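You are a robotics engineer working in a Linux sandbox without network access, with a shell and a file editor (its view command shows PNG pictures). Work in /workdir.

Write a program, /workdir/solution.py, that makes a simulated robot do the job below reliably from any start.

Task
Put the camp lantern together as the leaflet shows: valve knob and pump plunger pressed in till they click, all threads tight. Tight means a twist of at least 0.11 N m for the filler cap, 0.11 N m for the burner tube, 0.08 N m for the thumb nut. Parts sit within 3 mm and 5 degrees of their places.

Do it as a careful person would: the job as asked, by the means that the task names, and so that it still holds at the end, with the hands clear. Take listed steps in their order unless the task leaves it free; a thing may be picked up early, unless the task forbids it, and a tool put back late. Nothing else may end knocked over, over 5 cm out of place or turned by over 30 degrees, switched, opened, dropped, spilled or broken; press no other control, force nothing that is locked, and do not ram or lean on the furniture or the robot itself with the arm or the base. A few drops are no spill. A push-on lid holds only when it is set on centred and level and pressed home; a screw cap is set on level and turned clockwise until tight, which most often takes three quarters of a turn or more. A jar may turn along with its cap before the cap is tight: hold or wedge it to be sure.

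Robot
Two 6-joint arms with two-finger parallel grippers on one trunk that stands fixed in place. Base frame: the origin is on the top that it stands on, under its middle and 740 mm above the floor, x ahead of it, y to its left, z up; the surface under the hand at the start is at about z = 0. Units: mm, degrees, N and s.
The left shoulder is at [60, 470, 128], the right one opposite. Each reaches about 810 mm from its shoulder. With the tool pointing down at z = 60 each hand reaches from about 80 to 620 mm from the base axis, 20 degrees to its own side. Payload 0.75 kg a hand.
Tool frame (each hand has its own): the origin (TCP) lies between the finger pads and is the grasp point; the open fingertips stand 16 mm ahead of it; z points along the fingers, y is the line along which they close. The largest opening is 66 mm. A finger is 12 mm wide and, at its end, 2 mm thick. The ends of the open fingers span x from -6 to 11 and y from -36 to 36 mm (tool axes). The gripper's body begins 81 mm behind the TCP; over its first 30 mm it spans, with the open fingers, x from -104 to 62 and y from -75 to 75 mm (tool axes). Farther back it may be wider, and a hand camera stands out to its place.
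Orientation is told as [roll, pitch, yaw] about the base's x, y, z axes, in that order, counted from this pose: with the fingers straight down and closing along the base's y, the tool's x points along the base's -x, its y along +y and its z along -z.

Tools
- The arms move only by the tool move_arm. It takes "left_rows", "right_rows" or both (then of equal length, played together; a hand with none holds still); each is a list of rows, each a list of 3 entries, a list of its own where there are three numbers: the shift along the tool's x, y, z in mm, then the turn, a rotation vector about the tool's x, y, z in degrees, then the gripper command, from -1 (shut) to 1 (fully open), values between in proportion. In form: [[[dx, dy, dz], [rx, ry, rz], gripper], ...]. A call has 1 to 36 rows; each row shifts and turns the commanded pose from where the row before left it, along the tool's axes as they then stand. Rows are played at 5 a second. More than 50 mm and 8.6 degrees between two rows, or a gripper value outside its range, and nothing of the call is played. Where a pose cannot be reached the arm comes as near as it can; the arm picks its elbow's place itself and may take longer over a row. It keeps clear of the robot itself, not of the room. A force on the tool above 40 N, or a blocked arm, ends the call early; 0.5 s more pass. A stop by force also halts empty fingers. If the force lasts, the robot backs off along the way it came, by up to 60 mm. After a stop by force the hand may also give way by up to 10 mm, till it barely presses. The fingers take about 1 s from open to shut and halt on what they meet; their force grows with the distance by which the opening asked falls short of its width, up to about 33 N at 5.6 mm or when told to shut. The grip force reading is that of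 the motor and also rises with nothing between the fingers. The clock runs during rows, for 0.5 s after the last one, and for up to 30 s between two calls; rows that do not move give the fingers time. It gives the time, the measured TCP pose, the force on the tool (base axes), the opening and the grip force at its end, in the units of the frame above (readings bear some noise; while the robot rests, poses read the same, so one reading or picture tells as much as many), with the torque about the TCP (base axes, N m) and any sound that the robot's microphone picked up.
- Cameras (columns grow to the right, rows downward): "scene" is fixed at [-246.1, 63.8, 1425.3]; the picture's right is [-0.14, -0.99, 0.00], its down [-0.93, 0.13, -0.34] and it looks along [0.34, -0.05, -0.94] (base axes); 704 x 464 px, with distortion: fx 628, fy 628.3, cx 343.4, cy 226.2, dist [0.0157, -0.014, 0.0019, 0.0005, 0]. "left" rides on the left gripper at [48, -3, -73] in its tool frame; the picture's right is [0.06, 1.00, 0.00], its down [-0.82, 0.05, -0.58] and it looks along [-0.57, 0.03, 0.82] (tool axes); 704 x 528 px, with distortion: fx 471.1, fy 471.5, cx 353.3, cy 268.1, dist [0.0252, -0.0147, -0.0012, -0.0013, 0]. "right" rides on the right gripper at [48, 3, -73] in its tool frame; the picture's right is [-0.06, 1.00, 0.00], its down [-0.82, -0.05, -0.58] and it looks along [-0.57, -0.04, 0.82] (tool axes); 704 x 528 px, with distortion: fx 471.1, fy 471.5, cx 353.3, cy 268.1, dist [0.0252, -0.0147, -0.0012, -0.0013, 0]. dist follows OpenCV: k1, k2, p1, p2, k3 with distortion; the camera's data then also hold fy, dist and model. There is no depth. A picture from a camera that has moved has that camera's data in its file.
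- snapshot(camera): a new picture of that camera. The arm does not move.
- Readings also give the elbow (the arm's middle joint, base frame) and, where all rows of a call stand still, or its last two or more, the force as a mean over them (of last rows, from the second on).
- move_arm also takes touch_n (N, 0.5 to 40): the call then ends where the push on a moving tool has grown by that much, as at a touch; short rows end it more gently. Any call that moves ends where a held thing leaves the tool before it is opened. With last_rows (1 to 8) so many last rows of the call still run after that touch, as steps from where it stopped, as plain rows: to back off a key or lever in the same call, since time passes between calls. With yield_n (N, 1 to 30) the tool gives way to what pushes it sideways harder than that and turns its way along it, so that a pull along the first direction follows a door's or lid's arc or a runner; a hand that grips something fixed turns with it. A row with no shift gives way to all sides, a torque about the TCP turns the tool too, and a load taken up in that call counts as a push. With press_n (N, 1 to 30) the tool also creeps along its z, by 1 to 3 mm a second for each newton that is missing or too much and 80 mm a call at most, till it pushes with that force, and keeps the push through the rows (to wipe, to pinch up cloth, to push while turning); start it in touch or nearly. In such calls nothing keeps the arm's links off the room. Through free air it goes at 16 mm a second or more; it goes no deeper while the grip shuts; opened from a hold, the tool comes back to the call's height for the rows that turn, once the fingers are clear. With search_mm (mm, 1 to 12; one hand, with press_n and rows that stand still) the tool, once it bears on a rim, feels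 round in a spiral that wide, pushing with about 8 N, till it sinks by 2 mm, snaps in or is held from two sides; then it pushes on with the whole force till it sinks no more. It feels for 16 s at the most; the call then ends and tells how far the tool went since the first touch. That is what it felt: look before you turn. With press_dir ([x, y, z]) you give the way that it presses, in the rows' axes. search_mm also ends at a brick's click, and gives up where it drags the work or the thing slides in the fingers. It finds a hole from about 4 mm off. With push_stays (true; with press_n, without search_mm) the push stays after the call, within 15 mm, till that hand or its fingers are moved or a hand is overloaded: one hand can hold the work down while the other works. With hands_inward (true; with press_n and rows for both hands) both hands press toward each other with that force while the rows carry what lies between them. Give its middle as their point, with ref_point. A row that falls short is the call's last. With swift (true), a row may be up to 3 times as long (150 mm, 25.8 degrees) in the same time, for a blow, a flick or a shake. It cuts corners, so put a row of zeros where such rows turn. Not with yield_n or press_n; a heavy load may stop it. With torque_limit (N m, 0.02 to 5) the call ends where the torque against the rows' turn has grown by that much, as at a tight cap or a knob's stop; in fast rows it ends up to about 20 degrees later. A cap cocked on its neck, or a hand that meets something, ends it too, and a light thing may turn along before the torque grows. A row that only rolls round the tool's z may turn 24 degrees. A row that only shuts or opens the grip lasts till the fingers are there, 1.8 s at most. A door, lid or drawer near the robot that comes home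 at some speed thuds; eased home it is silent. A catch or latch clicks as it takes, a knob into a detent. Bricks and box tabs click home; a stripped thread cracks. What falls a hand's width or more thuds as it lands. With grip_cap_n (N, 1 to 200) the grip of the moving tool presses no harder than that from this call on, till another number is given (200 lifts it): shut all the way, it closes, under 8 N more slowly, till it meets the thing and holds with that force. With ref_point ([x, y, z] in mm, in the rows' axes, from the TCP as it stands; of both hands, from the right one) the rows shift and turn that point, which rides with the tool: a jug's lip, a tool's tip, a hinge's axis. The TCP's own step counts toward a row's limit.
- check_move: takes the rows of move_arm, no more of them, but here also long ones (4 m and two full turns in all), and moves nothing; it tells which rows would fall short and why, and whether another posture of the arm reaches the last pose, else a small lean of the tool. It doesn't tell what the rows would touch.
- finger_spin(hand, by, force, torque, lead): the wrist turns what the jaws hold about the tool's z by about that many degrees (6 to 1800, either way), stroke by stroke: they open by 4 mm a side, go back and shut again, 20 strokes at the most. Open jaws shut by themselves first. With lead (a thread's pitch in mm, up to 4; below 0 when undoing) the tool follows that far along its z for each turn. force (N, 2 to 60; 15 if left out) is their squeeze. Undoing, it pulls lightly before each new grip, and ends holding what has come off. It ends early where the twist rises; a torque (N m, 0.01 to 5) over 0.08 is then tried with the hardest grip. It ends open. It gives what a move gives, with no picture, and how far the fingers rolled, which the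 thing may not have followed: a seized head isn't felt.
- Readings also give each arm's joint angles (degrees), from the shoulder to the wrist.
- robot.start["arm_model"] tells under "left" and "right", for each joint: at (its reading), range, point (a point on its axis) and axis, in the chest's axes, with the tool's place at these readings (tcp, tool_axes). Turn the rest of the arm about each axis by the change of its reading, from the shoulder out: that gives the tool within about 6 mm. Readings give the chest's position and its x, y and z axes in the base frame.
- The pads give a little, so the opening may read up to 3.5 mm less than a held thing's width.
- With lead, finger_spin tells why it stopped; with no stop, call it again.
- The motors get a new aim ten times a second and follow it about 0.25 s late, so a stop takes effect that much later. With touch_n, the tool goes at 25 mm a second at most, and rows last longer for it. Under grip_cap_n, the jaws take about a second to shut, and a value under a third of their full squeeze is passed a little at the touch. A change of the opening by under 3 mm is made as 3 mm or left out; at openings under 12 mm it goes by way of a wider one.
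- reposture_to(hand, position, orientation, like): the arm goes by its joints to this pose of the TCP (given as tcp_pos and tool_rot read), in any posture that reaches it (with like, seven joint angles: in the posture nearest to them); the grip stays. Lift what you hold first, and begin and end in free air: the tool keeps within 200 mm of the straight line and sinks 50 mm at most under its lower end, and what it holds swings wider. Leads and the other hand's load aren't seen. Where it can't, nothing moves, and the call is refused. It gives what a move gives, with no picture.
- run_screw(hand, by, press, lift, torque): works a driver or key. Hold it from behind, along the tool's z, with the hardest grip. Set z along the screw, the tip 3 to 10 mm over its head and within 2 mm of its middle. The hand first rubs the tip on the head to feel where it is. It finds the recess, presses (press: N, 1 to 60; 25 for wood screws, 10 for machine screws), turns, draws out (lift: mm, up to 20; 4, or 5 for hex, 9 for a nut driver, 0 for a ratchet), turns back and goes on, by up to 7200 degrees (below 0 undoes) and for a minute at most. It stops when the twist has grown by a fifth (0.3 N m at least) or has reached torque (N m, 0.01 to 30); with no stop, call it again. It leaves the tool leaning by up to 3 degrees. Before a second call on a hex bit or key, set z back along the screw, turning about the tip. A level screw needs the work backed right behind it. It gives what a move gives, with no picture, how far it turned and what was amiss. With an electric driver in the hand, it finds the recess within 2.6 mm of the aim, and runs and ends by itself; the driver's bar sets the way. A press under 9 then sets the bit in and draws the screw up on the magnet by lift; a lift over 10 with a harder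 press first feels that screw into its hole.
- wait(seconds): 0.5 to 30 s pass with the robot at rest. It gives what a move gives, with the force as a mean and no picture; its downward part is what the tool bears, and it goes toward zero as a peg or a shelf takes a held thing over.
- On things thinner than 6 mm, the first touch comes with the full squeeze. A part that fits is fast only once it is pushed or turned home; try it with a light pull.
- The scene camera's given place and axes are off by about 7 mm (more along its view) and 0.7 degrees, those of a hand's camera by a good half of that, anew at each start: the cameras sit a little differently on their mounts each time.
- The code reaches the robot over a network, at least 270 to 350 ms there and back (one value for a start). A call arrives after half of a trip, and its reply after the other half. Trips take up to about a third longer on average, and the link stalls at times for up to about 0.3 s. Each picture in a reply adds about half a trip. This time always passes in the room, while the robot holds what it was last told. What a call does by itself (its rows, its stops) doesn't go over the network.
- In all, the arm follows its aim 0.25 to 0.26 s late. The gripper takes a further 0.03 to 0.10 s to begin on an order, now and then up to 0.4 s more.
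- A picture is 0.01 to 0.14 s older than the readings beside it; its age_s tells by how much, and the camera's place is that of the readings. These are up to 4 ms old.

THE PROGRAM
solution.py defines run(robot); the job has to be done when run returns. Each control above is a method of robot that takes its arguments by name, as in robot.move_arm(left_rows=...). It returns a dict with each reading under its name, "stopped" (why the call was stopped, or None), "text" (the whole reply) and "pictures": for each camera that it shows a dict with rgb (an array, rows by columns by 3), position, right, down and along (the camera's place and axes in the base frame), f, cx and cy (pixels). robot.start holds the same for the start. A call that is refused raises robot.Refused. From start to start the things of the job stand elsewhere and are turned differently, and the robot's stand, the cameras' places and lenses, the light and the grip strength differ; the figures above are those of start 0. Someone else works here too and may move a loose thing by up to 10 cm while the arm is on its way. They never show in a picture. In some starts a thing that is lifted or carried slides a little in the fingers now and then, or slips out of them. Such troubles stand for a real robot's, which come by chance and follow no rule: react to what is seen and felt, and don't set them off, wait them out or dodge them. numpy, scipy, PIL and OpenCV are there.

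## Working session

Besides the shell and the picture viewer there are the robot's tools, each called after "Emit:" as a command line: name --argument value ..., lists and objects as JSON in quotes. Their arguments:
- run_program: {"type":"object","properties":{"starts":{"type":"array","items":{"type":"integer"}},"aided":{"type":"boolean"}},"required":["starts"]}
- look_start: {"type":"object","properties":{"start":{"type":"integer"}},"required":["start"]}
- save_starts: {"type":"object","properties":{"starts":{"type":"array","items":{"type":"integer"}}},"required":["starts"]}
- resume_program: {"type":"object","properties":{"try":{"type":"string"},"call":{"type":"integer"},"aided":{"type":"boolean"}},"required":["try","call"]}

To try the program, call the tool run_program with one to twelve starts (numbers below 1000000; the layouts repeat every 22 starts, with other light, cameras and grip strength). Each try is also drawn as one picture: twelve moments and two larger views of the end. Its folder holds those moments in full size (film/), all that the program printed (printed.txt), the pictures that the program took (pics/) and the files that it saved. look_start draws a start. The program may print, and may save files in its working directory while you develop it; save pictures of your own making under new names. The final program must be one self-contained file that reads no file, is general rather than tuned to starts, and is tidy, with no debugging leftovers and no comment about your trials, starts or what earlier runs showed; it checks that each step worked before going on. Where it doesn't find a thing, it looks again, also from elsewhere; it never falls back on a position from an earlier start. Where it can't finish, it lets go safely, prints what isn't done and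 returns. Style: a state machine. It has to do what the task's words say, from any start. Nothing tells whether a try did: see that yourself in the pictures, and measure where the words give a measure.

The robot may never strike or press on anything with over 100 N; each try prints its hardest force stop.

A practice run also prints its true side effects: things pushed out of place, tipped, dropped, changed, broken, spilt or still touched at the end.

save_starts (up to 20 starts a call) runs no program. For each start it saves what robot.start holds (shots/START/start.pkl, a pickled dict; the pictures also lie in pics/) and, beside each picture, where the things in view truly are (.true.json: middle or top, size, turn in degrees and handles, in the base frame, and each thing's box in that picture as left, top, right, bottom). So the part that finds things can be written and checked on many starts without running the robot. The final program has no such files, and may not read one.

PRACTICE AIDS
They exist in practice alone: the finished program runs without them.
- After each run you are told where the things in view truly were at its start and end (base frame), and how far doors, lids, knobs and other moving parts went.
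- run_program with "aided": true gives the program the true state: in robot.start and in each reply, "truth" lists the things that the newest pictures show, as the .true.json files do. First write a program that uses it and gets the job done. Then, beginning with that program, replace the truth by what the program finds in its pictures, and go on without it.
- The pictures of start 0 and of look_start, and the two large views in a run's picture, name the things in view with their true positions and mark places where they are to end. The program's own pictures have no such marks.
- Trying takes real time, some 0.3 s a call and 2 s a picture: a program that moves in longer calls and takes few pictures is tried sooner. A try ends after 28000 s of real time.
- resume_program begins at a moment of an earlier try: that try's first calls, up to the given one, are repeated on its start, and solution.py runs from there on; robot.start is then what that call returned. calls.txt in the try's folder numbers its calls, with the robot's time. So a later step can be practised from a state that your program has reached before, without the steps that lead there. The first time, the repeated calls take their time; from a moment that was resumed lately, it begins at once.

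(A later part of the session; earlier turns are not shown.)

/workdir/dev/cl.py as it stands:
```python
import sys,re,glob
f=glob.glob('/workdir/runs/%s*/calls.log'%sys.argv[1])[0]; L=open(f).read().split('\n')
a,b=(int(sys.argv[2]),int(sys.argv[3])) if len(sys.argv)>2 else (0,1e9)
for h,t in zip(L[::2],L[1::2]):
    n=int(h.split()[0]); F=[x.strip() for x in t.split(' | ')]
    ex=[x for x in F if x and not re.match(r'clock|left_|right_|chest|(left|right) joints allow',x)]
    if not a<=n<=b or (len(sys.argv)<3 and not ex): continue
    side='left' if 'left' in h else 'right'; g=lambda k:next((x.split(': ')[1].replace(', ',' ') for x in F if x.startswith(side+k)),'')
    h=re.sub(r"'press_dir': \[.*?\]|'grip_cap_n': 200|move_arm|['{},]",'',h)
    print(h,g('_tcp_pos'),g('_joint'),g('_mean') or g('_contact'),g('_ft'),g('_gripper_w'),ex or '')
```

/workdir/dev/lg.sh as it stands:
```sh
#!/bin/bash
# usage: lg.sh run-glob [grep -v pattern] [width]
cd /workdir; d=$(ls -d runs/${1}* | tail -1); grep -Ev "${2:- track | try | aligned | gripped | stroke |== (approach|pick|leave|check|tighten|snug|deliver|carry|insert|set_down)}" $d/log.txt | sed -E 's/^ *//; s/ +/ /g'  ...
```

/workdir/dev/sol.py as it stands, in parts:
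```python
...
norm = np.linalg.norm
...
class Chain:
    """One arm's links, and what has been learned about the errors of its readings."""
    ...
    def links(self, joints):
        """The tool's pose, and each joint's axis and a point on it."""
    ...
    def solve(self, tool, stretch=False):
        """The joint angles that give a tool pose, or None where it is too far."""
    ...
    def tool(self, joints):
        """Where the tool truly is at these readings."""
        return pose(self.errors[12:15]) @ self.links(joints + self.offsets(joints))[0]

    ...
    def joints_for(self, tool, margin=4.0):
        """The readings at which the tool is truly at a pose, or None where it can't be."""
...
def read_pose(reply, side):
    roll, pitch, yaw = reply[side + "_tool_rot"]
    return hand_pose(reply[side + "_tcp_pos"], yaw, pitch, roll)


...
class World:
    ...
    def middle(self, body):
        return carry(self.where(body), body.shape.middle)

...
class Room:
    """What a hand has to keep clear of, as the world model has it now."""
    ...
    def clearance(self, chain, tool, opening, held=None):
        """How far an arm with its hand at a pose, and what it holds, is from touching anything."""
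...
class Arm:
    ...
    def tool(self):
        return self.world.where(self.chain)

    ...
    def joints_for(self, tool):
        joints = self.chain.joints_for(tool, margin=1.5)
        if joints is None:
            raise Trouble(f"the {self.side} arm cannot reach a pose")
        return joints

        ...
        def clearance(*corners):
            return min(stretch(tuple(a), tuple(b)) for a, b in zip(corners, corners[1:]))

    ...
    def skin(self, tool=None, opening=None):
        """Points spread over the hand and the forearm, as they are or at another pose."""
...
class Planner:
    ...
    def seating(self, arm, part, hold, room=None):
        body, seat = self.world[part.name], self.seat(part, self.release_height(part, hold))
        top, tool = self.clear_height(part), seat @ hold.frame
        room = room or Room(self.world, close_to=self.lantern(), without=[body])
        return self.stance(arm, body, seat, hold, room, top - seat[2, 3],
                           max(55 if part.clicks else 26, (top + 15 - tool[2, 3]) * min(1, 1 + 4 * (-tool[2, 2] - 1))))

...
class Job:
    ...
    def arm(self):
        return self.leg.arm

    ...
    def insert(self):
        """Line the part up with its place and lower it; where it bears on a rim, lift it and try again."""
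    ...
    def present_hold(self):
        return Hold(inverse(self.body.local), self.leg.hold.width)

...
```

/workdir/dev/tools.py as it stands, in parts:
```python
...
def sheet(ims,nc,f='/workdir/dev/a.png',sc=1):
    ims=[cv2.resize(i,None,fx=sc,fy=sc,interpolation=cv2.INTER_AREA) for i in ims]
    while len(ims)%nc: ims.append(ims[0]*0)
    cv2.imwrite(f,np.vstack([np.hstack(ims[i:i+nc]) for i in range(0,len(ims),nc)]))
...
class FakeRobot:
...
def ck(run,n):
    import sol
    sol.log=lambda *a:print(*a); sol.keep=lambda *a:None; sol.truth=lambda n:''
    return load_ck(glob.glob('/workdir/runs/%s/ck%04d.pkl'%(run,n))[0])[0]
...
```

View /workdir/dev/a.png

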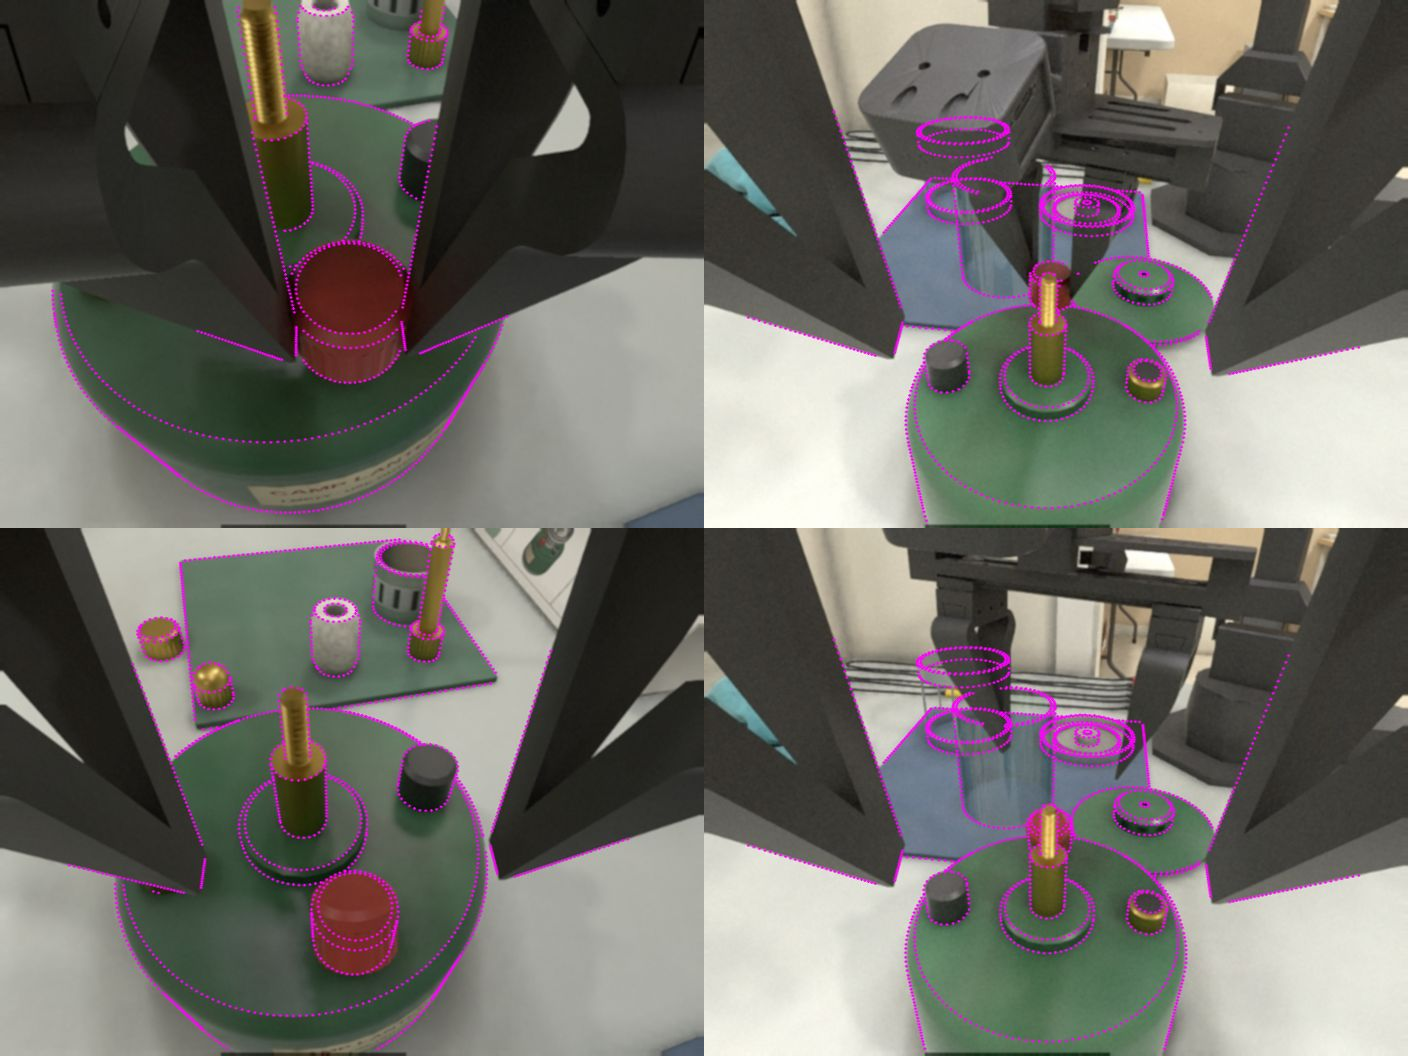

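```bash
cd /workdir; dev/lg.sh 023_start46 " try | gripped " 150 | sed -n '/plan pump/,$p' | head -64 | cut -c1-135
```

```text
36 62s == plan pump plunger 179s
36 62s leg pump plunger left 11.69 [-11.0 0.0 32.0 0.0 90.0 0.0] rest True
36 62s == approach pump plunger 179s
38 98s track pump plunger 1 (0.69) (0.93)
38 98s == pick pump plunger 199s
40 101s track pump plunger 1 (0.66) (0.96)
51 118s == deliver pump plunger 214s
52 118s track pump plunger 1 (0.65) (0.41)
52 118s == hand_over pump plunger 216s
54 124s track pump plunger 1 (0.50) (0.39)
54 124s track pump plunger 4 (0.51) (0.41)
56 128s track pump plunger 1 (0.76) (0.84)
58 131s track pump plunger 1 (0.74) (0.85)
63 142s == deliver pump plunger 243s
65 146s track pump plunger 1 (0.84) (0.75)
65 146s == carry pump plunger 248s
67 155s == insert pump plunger 256s
69 155s track pump plunger 1 (0.59 0.67) (1.27 1.24)
75 162s track pump plunger 1 (0.65 0.68) (1.24 1.26)
75 162s aligned [-0.3 0.3 57.9 0.7]
76 167s lowered [2.1 4.5 53.2 1.0]
77 168s nudged [1.6 3.8 52.9 0.8]
78 169s nudged [1.2 0.7 52.2 0.1]
79 171s nudged [1.1 -0.5 52.3 0.1]
83 174s track pump plunger 1 (0.51 0.68) (1.22 1.25)
83 174s track pump plunger 4 (0.53 0.67) (1.23 1.26)
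88 180s track pump plunger 1 (0.51 0.69) (1.23 1.26)
88 180s track pump plunger 4 (0.52 0.69) (1.23 1.26)
88 180s aligned [-0.3 0.2 57.9 0.2]
89 186s lowered [1.2 3.2 52.4 0.8]
90 187s nudged [1.1 3.2 52.4 0.8]
91 188s nudged [0.2 -0.1 52.2 0.3]
92 190s nudged [0.4 -0.6 52.0 0.3]
96 193s track pump plunger 1 (0.46 0.68) (1.21 1.25)
96 193s track pump plunger 4 (0.46 0.68) (1.21 1.25)
102 201s track pump plunger 1 (0.45 0.69) (1.22 1.26)
102 201s track pump plunger 4 (0.48 0.70) (1.21 1.26)
102 201s aligned [0.6 0.1 58.2 0.4]
103 206s lowered [1.8 3.6 53.2 1.4]
104 207s nudged [1.8 3.5 53.2 1.5]
105 208s nudged [1.6 3.0 53.0 1.4]
106 210s nudged [-0.1 -2.0 52.3 0.4]
107 227s searched [-0.1 -3.9 47.1 0.9]
108 230s inserted [5.0 -9.2 22.9 1.1] [322.0, -140.0] z[64.0, 145.0] y-103.0 t17 [306.0, -82.0] z[0.0, 140.0] y-73.0 t0
108 230s == leave pump plunger 353s
110 234s sound (thud)
112 239s == push_home pump plunger 361s
114 239s track pump plunger 1 (0.05 0.75) (1.13 1.61)
114 239s track pump plunger 4 (0.09 0.72) (1.10 1.62)
114 239s == check pump plunger 366s
116 239s track pump plunger 1 (0.17 0.69) (1.23 1.62)
116 239s track pump plunger 4 (0.18 0.72) (1.23 1.63)
118 239s track pump plunger 1 (0.02 0.72) (1.22 1.61)
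118 239s track pump plunger 4 (0.09 0.73) (1.23 1.60)
118 239s !! TROUBLE it is not on the lantern
118 239s == recover pump plunger 377s
121 254s == plan pump plunger 382s
128 268s search pump plunger 3 True [386.0, -263.0] z[0.0, 32.0] y140.0 t86
128 268s leg lantern globe right 0.05 [-0.0 42.5 100.0 0.0 180.0 0.0] [120.0 -170.0 0.0] False
128 268s == approach pump plunger 401s
130 279s track lantern globe 1 (0.72) (0.64)
130 279s == pick pump plunger 408s
132 282s track lantern globe 1 (0.74) (0.52)
138 292s == deliver pump plunger 421s
```

View /workdir/runs/023_start46/film.png

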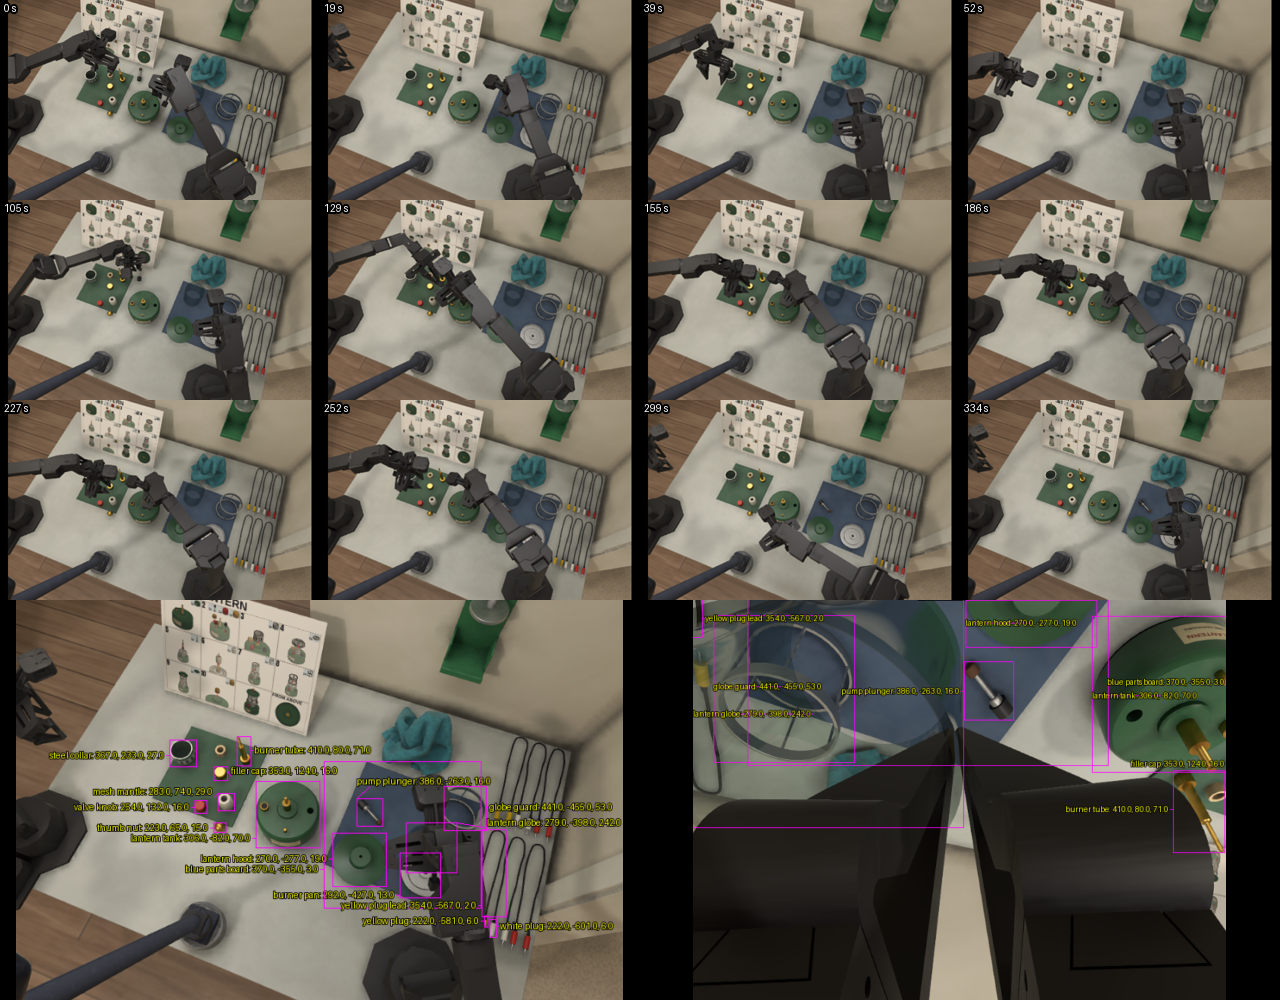

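```bash
cd /workdir; python3 dev/cl.py 023_start46 72 77 | cut -c1-200; python3 dev/cl.py 023_start46 140 143 | cut -c1-420; python3 - <<'E'
import sys; sys.path.insert(0,'dev')
from tools import *
ims=[cv2.imread(f) for f in [glob.glob('runs/023_start46/o%04d*.jpg'%n)[0] for n in (74,75,82,83)]]
sheet(ims,2)
E
```

```text
72  right_rows: 2  [324.3 -134.5 148.6] [51.2 16.0 0.0 84.0 1.3 82.4 -34.5] [2.3 2.6 -1.2] [-0.24 0.25 -0.02] 20.4 
73  right_rows: 2  [323.7 -133.8 149.1] [51.2 15.9 0.0 83.9 1.5 82.4 -34.5] [-0.9 -0.9 -4.9] [0.03 -0.11 -0.03] 20.4 
74 snapshot camera: right      
75 snapshot camera: left      
76  right_rows: 7  [325.6 -130.8 144.3] [51.1 16.2 0.0 84.5 1.8 80.7 -34.6] [4.6 7.9 19.5] [-0.38 0.25 0.05] 20.4 
77  right_rows: 2  [324.7 -131.2 144.0] [51.3 16.0 0.0 84.8 1.4 80.6 -37.4] [3.9 5.5 16.1] [0.35 -0.22 -0.13] 20.4 
140  right_rows: 22  [137.7 -146.3 195.3] [76.7 -10.4 0.0 108.3 -0.3 73.2 18.0] [3.9 12.6 3.2] [-0.34 0.18 -0.01] 1.7 ["right hand out of reach, approached as far as the arm can: row 16 (row 16: the arm would meet the robot's body; short by 19.0 mm and 2.0 degrees)"]
141  right_rows: 5  [137.5 -146.6 195.1] [76.7 -10.4 0.0 108.4 -0.3 73.1 18.1] [3.66 11.92 2.79] [-0.3 0.16 0.0] 1.7 
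142 snapshot camera: right      
143 snapshot camera: right      
```

View /workdir/dev/a.png

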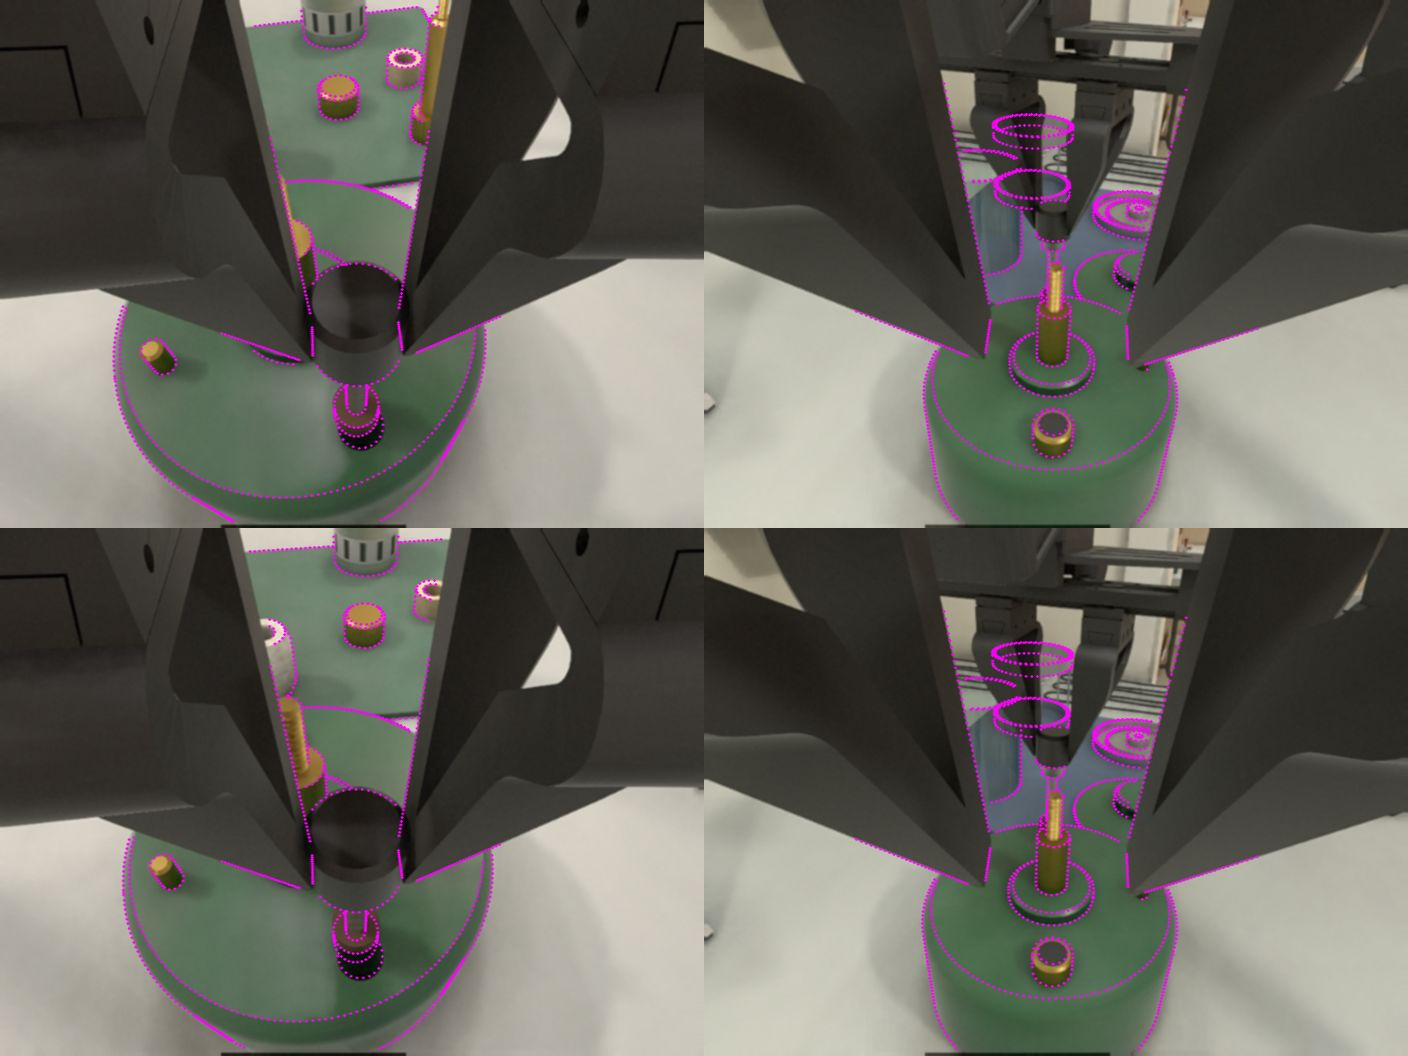

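```bash
cd /workdir; dev/lg.sh 023_start51 " try | gripped | stroke | track |regrip" 150 | sed -n '/plan thumb/,$p' | cut -c1-125 | head -32; for r in 022_start8 023_start51; do grep -E "aligned|lowered|nudged|searched|== insert" runs/$r/log.txt | sed -E 's/^ *//; s/ +/ /g; s/[0-9]+s //' | cut -c1-110 | awk '/== insert/{printf "\n%s:", $5; next}{printf " %s%s%s%s]", substr($2,1,1),$3," "$4," "$5}' | cut -c1-600; done
```

```text
542 974s == plan thumb nut 1258s
542 974s leg thumb nut left 11.89 [-0.0 0.0 23.0 0.0 180.0 0.0] [195.0 -30.0 0.0] False
542 974s == approach thumb nut 1258s
545 983s == pick thumb nut 1266s
552 994s == deliver thumb nut 1278s
553 994s == set_down thumb nut 1279s
557 1006s set down [1.9 0.1 3.0 -0.3 -0.3 -0.1]
562 1012s == plan thumb nut 1300s
562 1012s leg thumb nut right 3.40 [-0.0 0.0 19.0 0.0 180.0 0.0] rest False
562 1012s == approach thumb nut 1300s
565 1023s == pick thumb nut 1309s
573 1036s == deliver thumb nut 1320s
574 1036s == carry thumb nut 1322s
574 1036s !! TROUBLE no clear way for the right arm
574 1036s == recover thumb nut 1322s
576 1038s == plan thumb nut 1326s
576 1038s == deliver thumb nut 1326s
577 1038s == carry thumb nut 1327s
577 1038s !! TROUBLE no clear way for the right arm
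577 1038s == recover thumb nut 1327s
579 1042s == plan thumb nut 1331s
579 1042s == deliver thumb nut 1331s
580 1042s == carry thumb nut 1332s
580 1042s !! TROUBLE no clear way for the right arm
580 1042s == recover thumb nut 1333s
582 1045s == plan thumb nut 1336s
582 1045s == unload thumb nut 1336s
582 1045s == set_down thumb nut 1336s
586 1053s set down [0.9 0.4 0.3 0.1 0.0 -0.3]
591 1060s == plan thumb nut 1353s
591 1060s leg thumb nut right 3.40 [-0.0 0.0 19.0 0.0 180.0 0.0] rest False
591 1060s == approach thumb nut 1353s

plunger: a[0.3 1.0 56.5] l[0.6 0.1 46.2]
knob: a[-0.4 0.3 16.4] l[0.3 -0.4 5.1]
cap: a[-0.5 0.4 16.0] l[0.7 -0.7 3.9]
collar: a[-0.2 0.1 75.2] a[-0.3 -0.8 11.8] l[0.7 -1.3 2.1]
pan: a[-0.4 -0.0 31.8] l[0.7 0.1 18.3]
tube: a[-0.4 -0.1 18.7] l[-0.3 -0.5 3.9]
mantle: a[0.4 -0.2 114.7] a[-0.3 -0.3 69.2] l[0.4 -1.5 57.4]
globe: a[0.6 1.4 147.3] a[0.2 -0.5 9.0] l[1.8 0.4 0.6]
guard: a[1.2 -1.8 145.2] a[0.2 -0.3 145.0] a[-0.1 -0.3 23.2]
hood: a[0.5 -0.3 45.2] l[0.6 0.2 30.9]
nut: a[0.4 0.3 18.9] l[-0.3 -0.9 11.6]

plunger: a[-1.6 -0.5 56.8] a[-0.4 -0.1 58.4] l[2.2 3.3 52.9] n[2.1 3.1 52.8] n[0.7 0.8 52.6] n[-0.7 -2.0 51.9] a[-0.1 1.0 57.1] l[-0.3 -0.9 44.0]
knob: a[-0.3 0.4 18.1] l[-0.3 0.8 12.9] n[-0.3 0.7 12.8] n[-0.3 0.7 12.7] n[-0.4 -0.8 4.7]
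cap: a[0.2 -0.3 15.3] l[0.6 -0.2 3.7]
collar: a[-0.3 0.4 74.4] a[0.8 0.2 12.5] l[1.3 -3.4 3.2]
pan: a[0.7 1.1 32.1] a[0.5 -0.4 31.5] l[-0.4 -0.2 19.2]
tube: a[-0.1 0.4 18.8] l[-0.4 -0.2 2.7]
mantle: a[-0.3 0.1 118.0] a[-0.0 0.0 70.4] l[0.3 0.0 57.1]
globe: a[0.6 0.1 149.9] a[-1.3 0.4 9.7] a[-0.1 0.3 10.0] l[2.3 4.2 1.6]
guard: a[-1.6 -0.1 139.3] a[-0.4 -0.3 21.5]
hood: a[0.1 0.4 43.9] l[-0.0 0.6 29.1]
nut: a[-0.5 0.3 18.6] l[0.6 -0.6 6.8]
```

```bash
cd /workdir; export OMP_NUM_THREADS=1; cat > dev/t15.py <<'E'
from tools import *
j=ck('023_start51',574); arm=j.arm; w=j.world
st=j.fitter.seating(arm,j.part,j.present_hold()); goal=arm.joints_for(st.raised); room=Room(w,extra=arm.other.skin())
print(arm.joints,goal,arm.tool[:3,3],w.middle(j.tank))
def prof(a,b):
    return np.array([room.clearance(arm.chain,arm.chain.tool(q),arm.opening,arm.held) for q in np.linspace(a,b,12)]).round()
for up in (11,19,30):
    r=lambda q:np.maximum(q-[0,up,0,0,0,0],arm.chain.low+6)
    print(up,prof(arm.joints,r(arm.joints)),prof(r(arm.joints),r(goal)),prof(r(goal),goal))
print(arm.chain.low,arm.chain.high)
t=time.time(); prof(arm.joints,goal); print((time.time()-t)/12)
E
python3 dev/t15.py
```

```text
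[74.78 26.52 88.21 -1.58 66.02 17.23] [ 56.    23.55  47.04  -1.56 108.07  22.41] [195.5  -30.96  45.11] [331.02 -90.4   69.99]
11 [12. 12. 12. 16. 15. 15.  8.  1.  1.  1.  1.  1.] [ 1.  3. 14. 14.  9.  3. 18. 23. 25. 25. 25. 25.] [25. 25. 25. 25. 25. 25. 25. 25. 25. 21. 13.  6.]
19 [12. 12. 16. 14.  2.  1.  1.  1.  6. 14. 24. 25.] [25. 25. 25. 25. 25. 25. 25. 25. 25. 25. 25. 25.] [25. 25. 25. 25. 25. 25. 25. 25. 25. 25. 19.  6.]
30 [12. 16. 12.  1.  1.  4. 19. 25. 25. 25. 25. 25.] [25. 25. 25. 25. 25. 25. 25. 25. 25. 25. 25. 25.] [25. 25. 25. 25. 25. 25. 25. 25. 25. 25. 25.  6.]
[-175. -104.    2. -175. -105. -175.] [175.  70. 178. 175. 126. 175.]
0.0006203850110371908
```

```bash
cd /workdir; export OMP_NUM_THREADS=1; cat > dev/t16.py <<'E'
from tools import *
import ast
def calls(run):
    L=open(f'/workdir/runs/{run}/calls.log').read().split('\n'); out=[]
    for h,t in zip(L[::2],L[1::2]):
        if 'snapshot' in h: continue
        d={}
        for x in t.split(' | '):
            k,_,v=x.strip().partition(': ')
            try: d[k]=ast.literal_eval(v)
            except: pass
        d['n']=int(h.split()[0]); d['h']=h; out.append(d)
    return out
if __name__=='__main__':
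  for run in sys.argv[1:]:
    S=FakeRobot(0).start
    for side in('right','left'):
        c=Chain(S,side); prev=None; R=[]
        for d in calls(run):
            q=c.solve(read_pose(d,side),True); T,ax,pt=c.links(q); F=np.array(d[side+'_contact_force']); M=np.array(d[side+'_ft_torque'])
            tau=(ax*(np.cross(T[:3,3]-pt,F)/1000+M)).sum(1)
            if prev is not None and side in d['h'] and 'press' not in d['h']: R.append(np.r_[q-prev,tau,norm((T[:3,3]-c.shoulder)[:2])])
            prev=q
        R=np.array(R); o=[]
        for j in (0,1,2,3,4):
            for sg in(1,-1):
                m=(R[:,j]*sg>.3)&(R[:,j]*sg<8); o.append('%s%.1f±%.1f'%('j%d:'%(j+1) if sg>0 else '',np.median(R[m,6+j]),1.48*np.median(abs(R[m,6+j]-np.median(R[m,6+j])))))
        print(run,side,len(R),' '.join(o))
E
python3 dev/t16.py 022_start8 022_start15 023_start51 023_start45
```

```text
022_start8 right 385 j1:-0.2±0.2 0.2±0.3 j2:-0.8±1.6 1.4±2.6 j3:-1.9±1.0 3.0±1.9 j4:0.0±0.2 0.0±0.2 j5:0.9±1.9 -0.3±0.7
022_start8 left 190 j1:-0.1±0.2 0.2±0.4 j2:-1.7±0.9 2.7±0.7 j3:-1.9±0.7 2.1±0.9 j4:-0.0±0.3 0.1±0.2 j5:0.1±2.2 -0.2±0.6
022_start15 right 319 j1:-0.2±0.3 0.3±0.2 j2:-1.0±1.7 0.0±3.5 j3:-1.7±0.8 1.9±2.1 j4:0.0±0.2 -0.0±0.1 j5:-0.0±2.2 -0.1±1.0
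022_start15 left 185 j1:-0.1±0.2 0.1±0.7 j2:-1.2±1.8 1.9±1.6 j3:-1.4±1.3 2.1±2.1 j4:-0.0±0.2 0.0±0.1 j5:-0.1±3.0 -0.0±1.4
023_start51 right 336 j1:-0.2±0.2 0.2±0.3 j2:-1.3±1.3 2.3±1.7 j3:-2.3±1.2 2.8±1.5 j4:0.1±0.2 -0.0±0.1 j5:0.3±2.0 -0.2±1.0
023_start51 left 120 j1:-0.1±0.3 0.4±0.4 j2:-1.9±1.2 2.9±1.1 j3:-2.3±0.9 2.9±1.0 j4:-0.2±0.2 0.1±0.2 j5:0.1±2.2 -0.4±0.8
023_start45 right 137 j1:-0.1±0.2 0.1±0.4 j2:-0.0±0.8 0.7±1.1 j3:-2.3±1.6 2.5±1.6 j4:0.0±0.2 0.1±0.3 j5:-0.7±2.2 0.3±2.0
023_start45 left 110 j1:-0.2±0.4 0.2±0.1 j2:0.2±2.0 0.3±1.0 j3:-2.5±1.2 3.0±1.2 j4:-0.0±0.2 0.1±0.2 j5:-0.6±2.3 0.4±2.7
```

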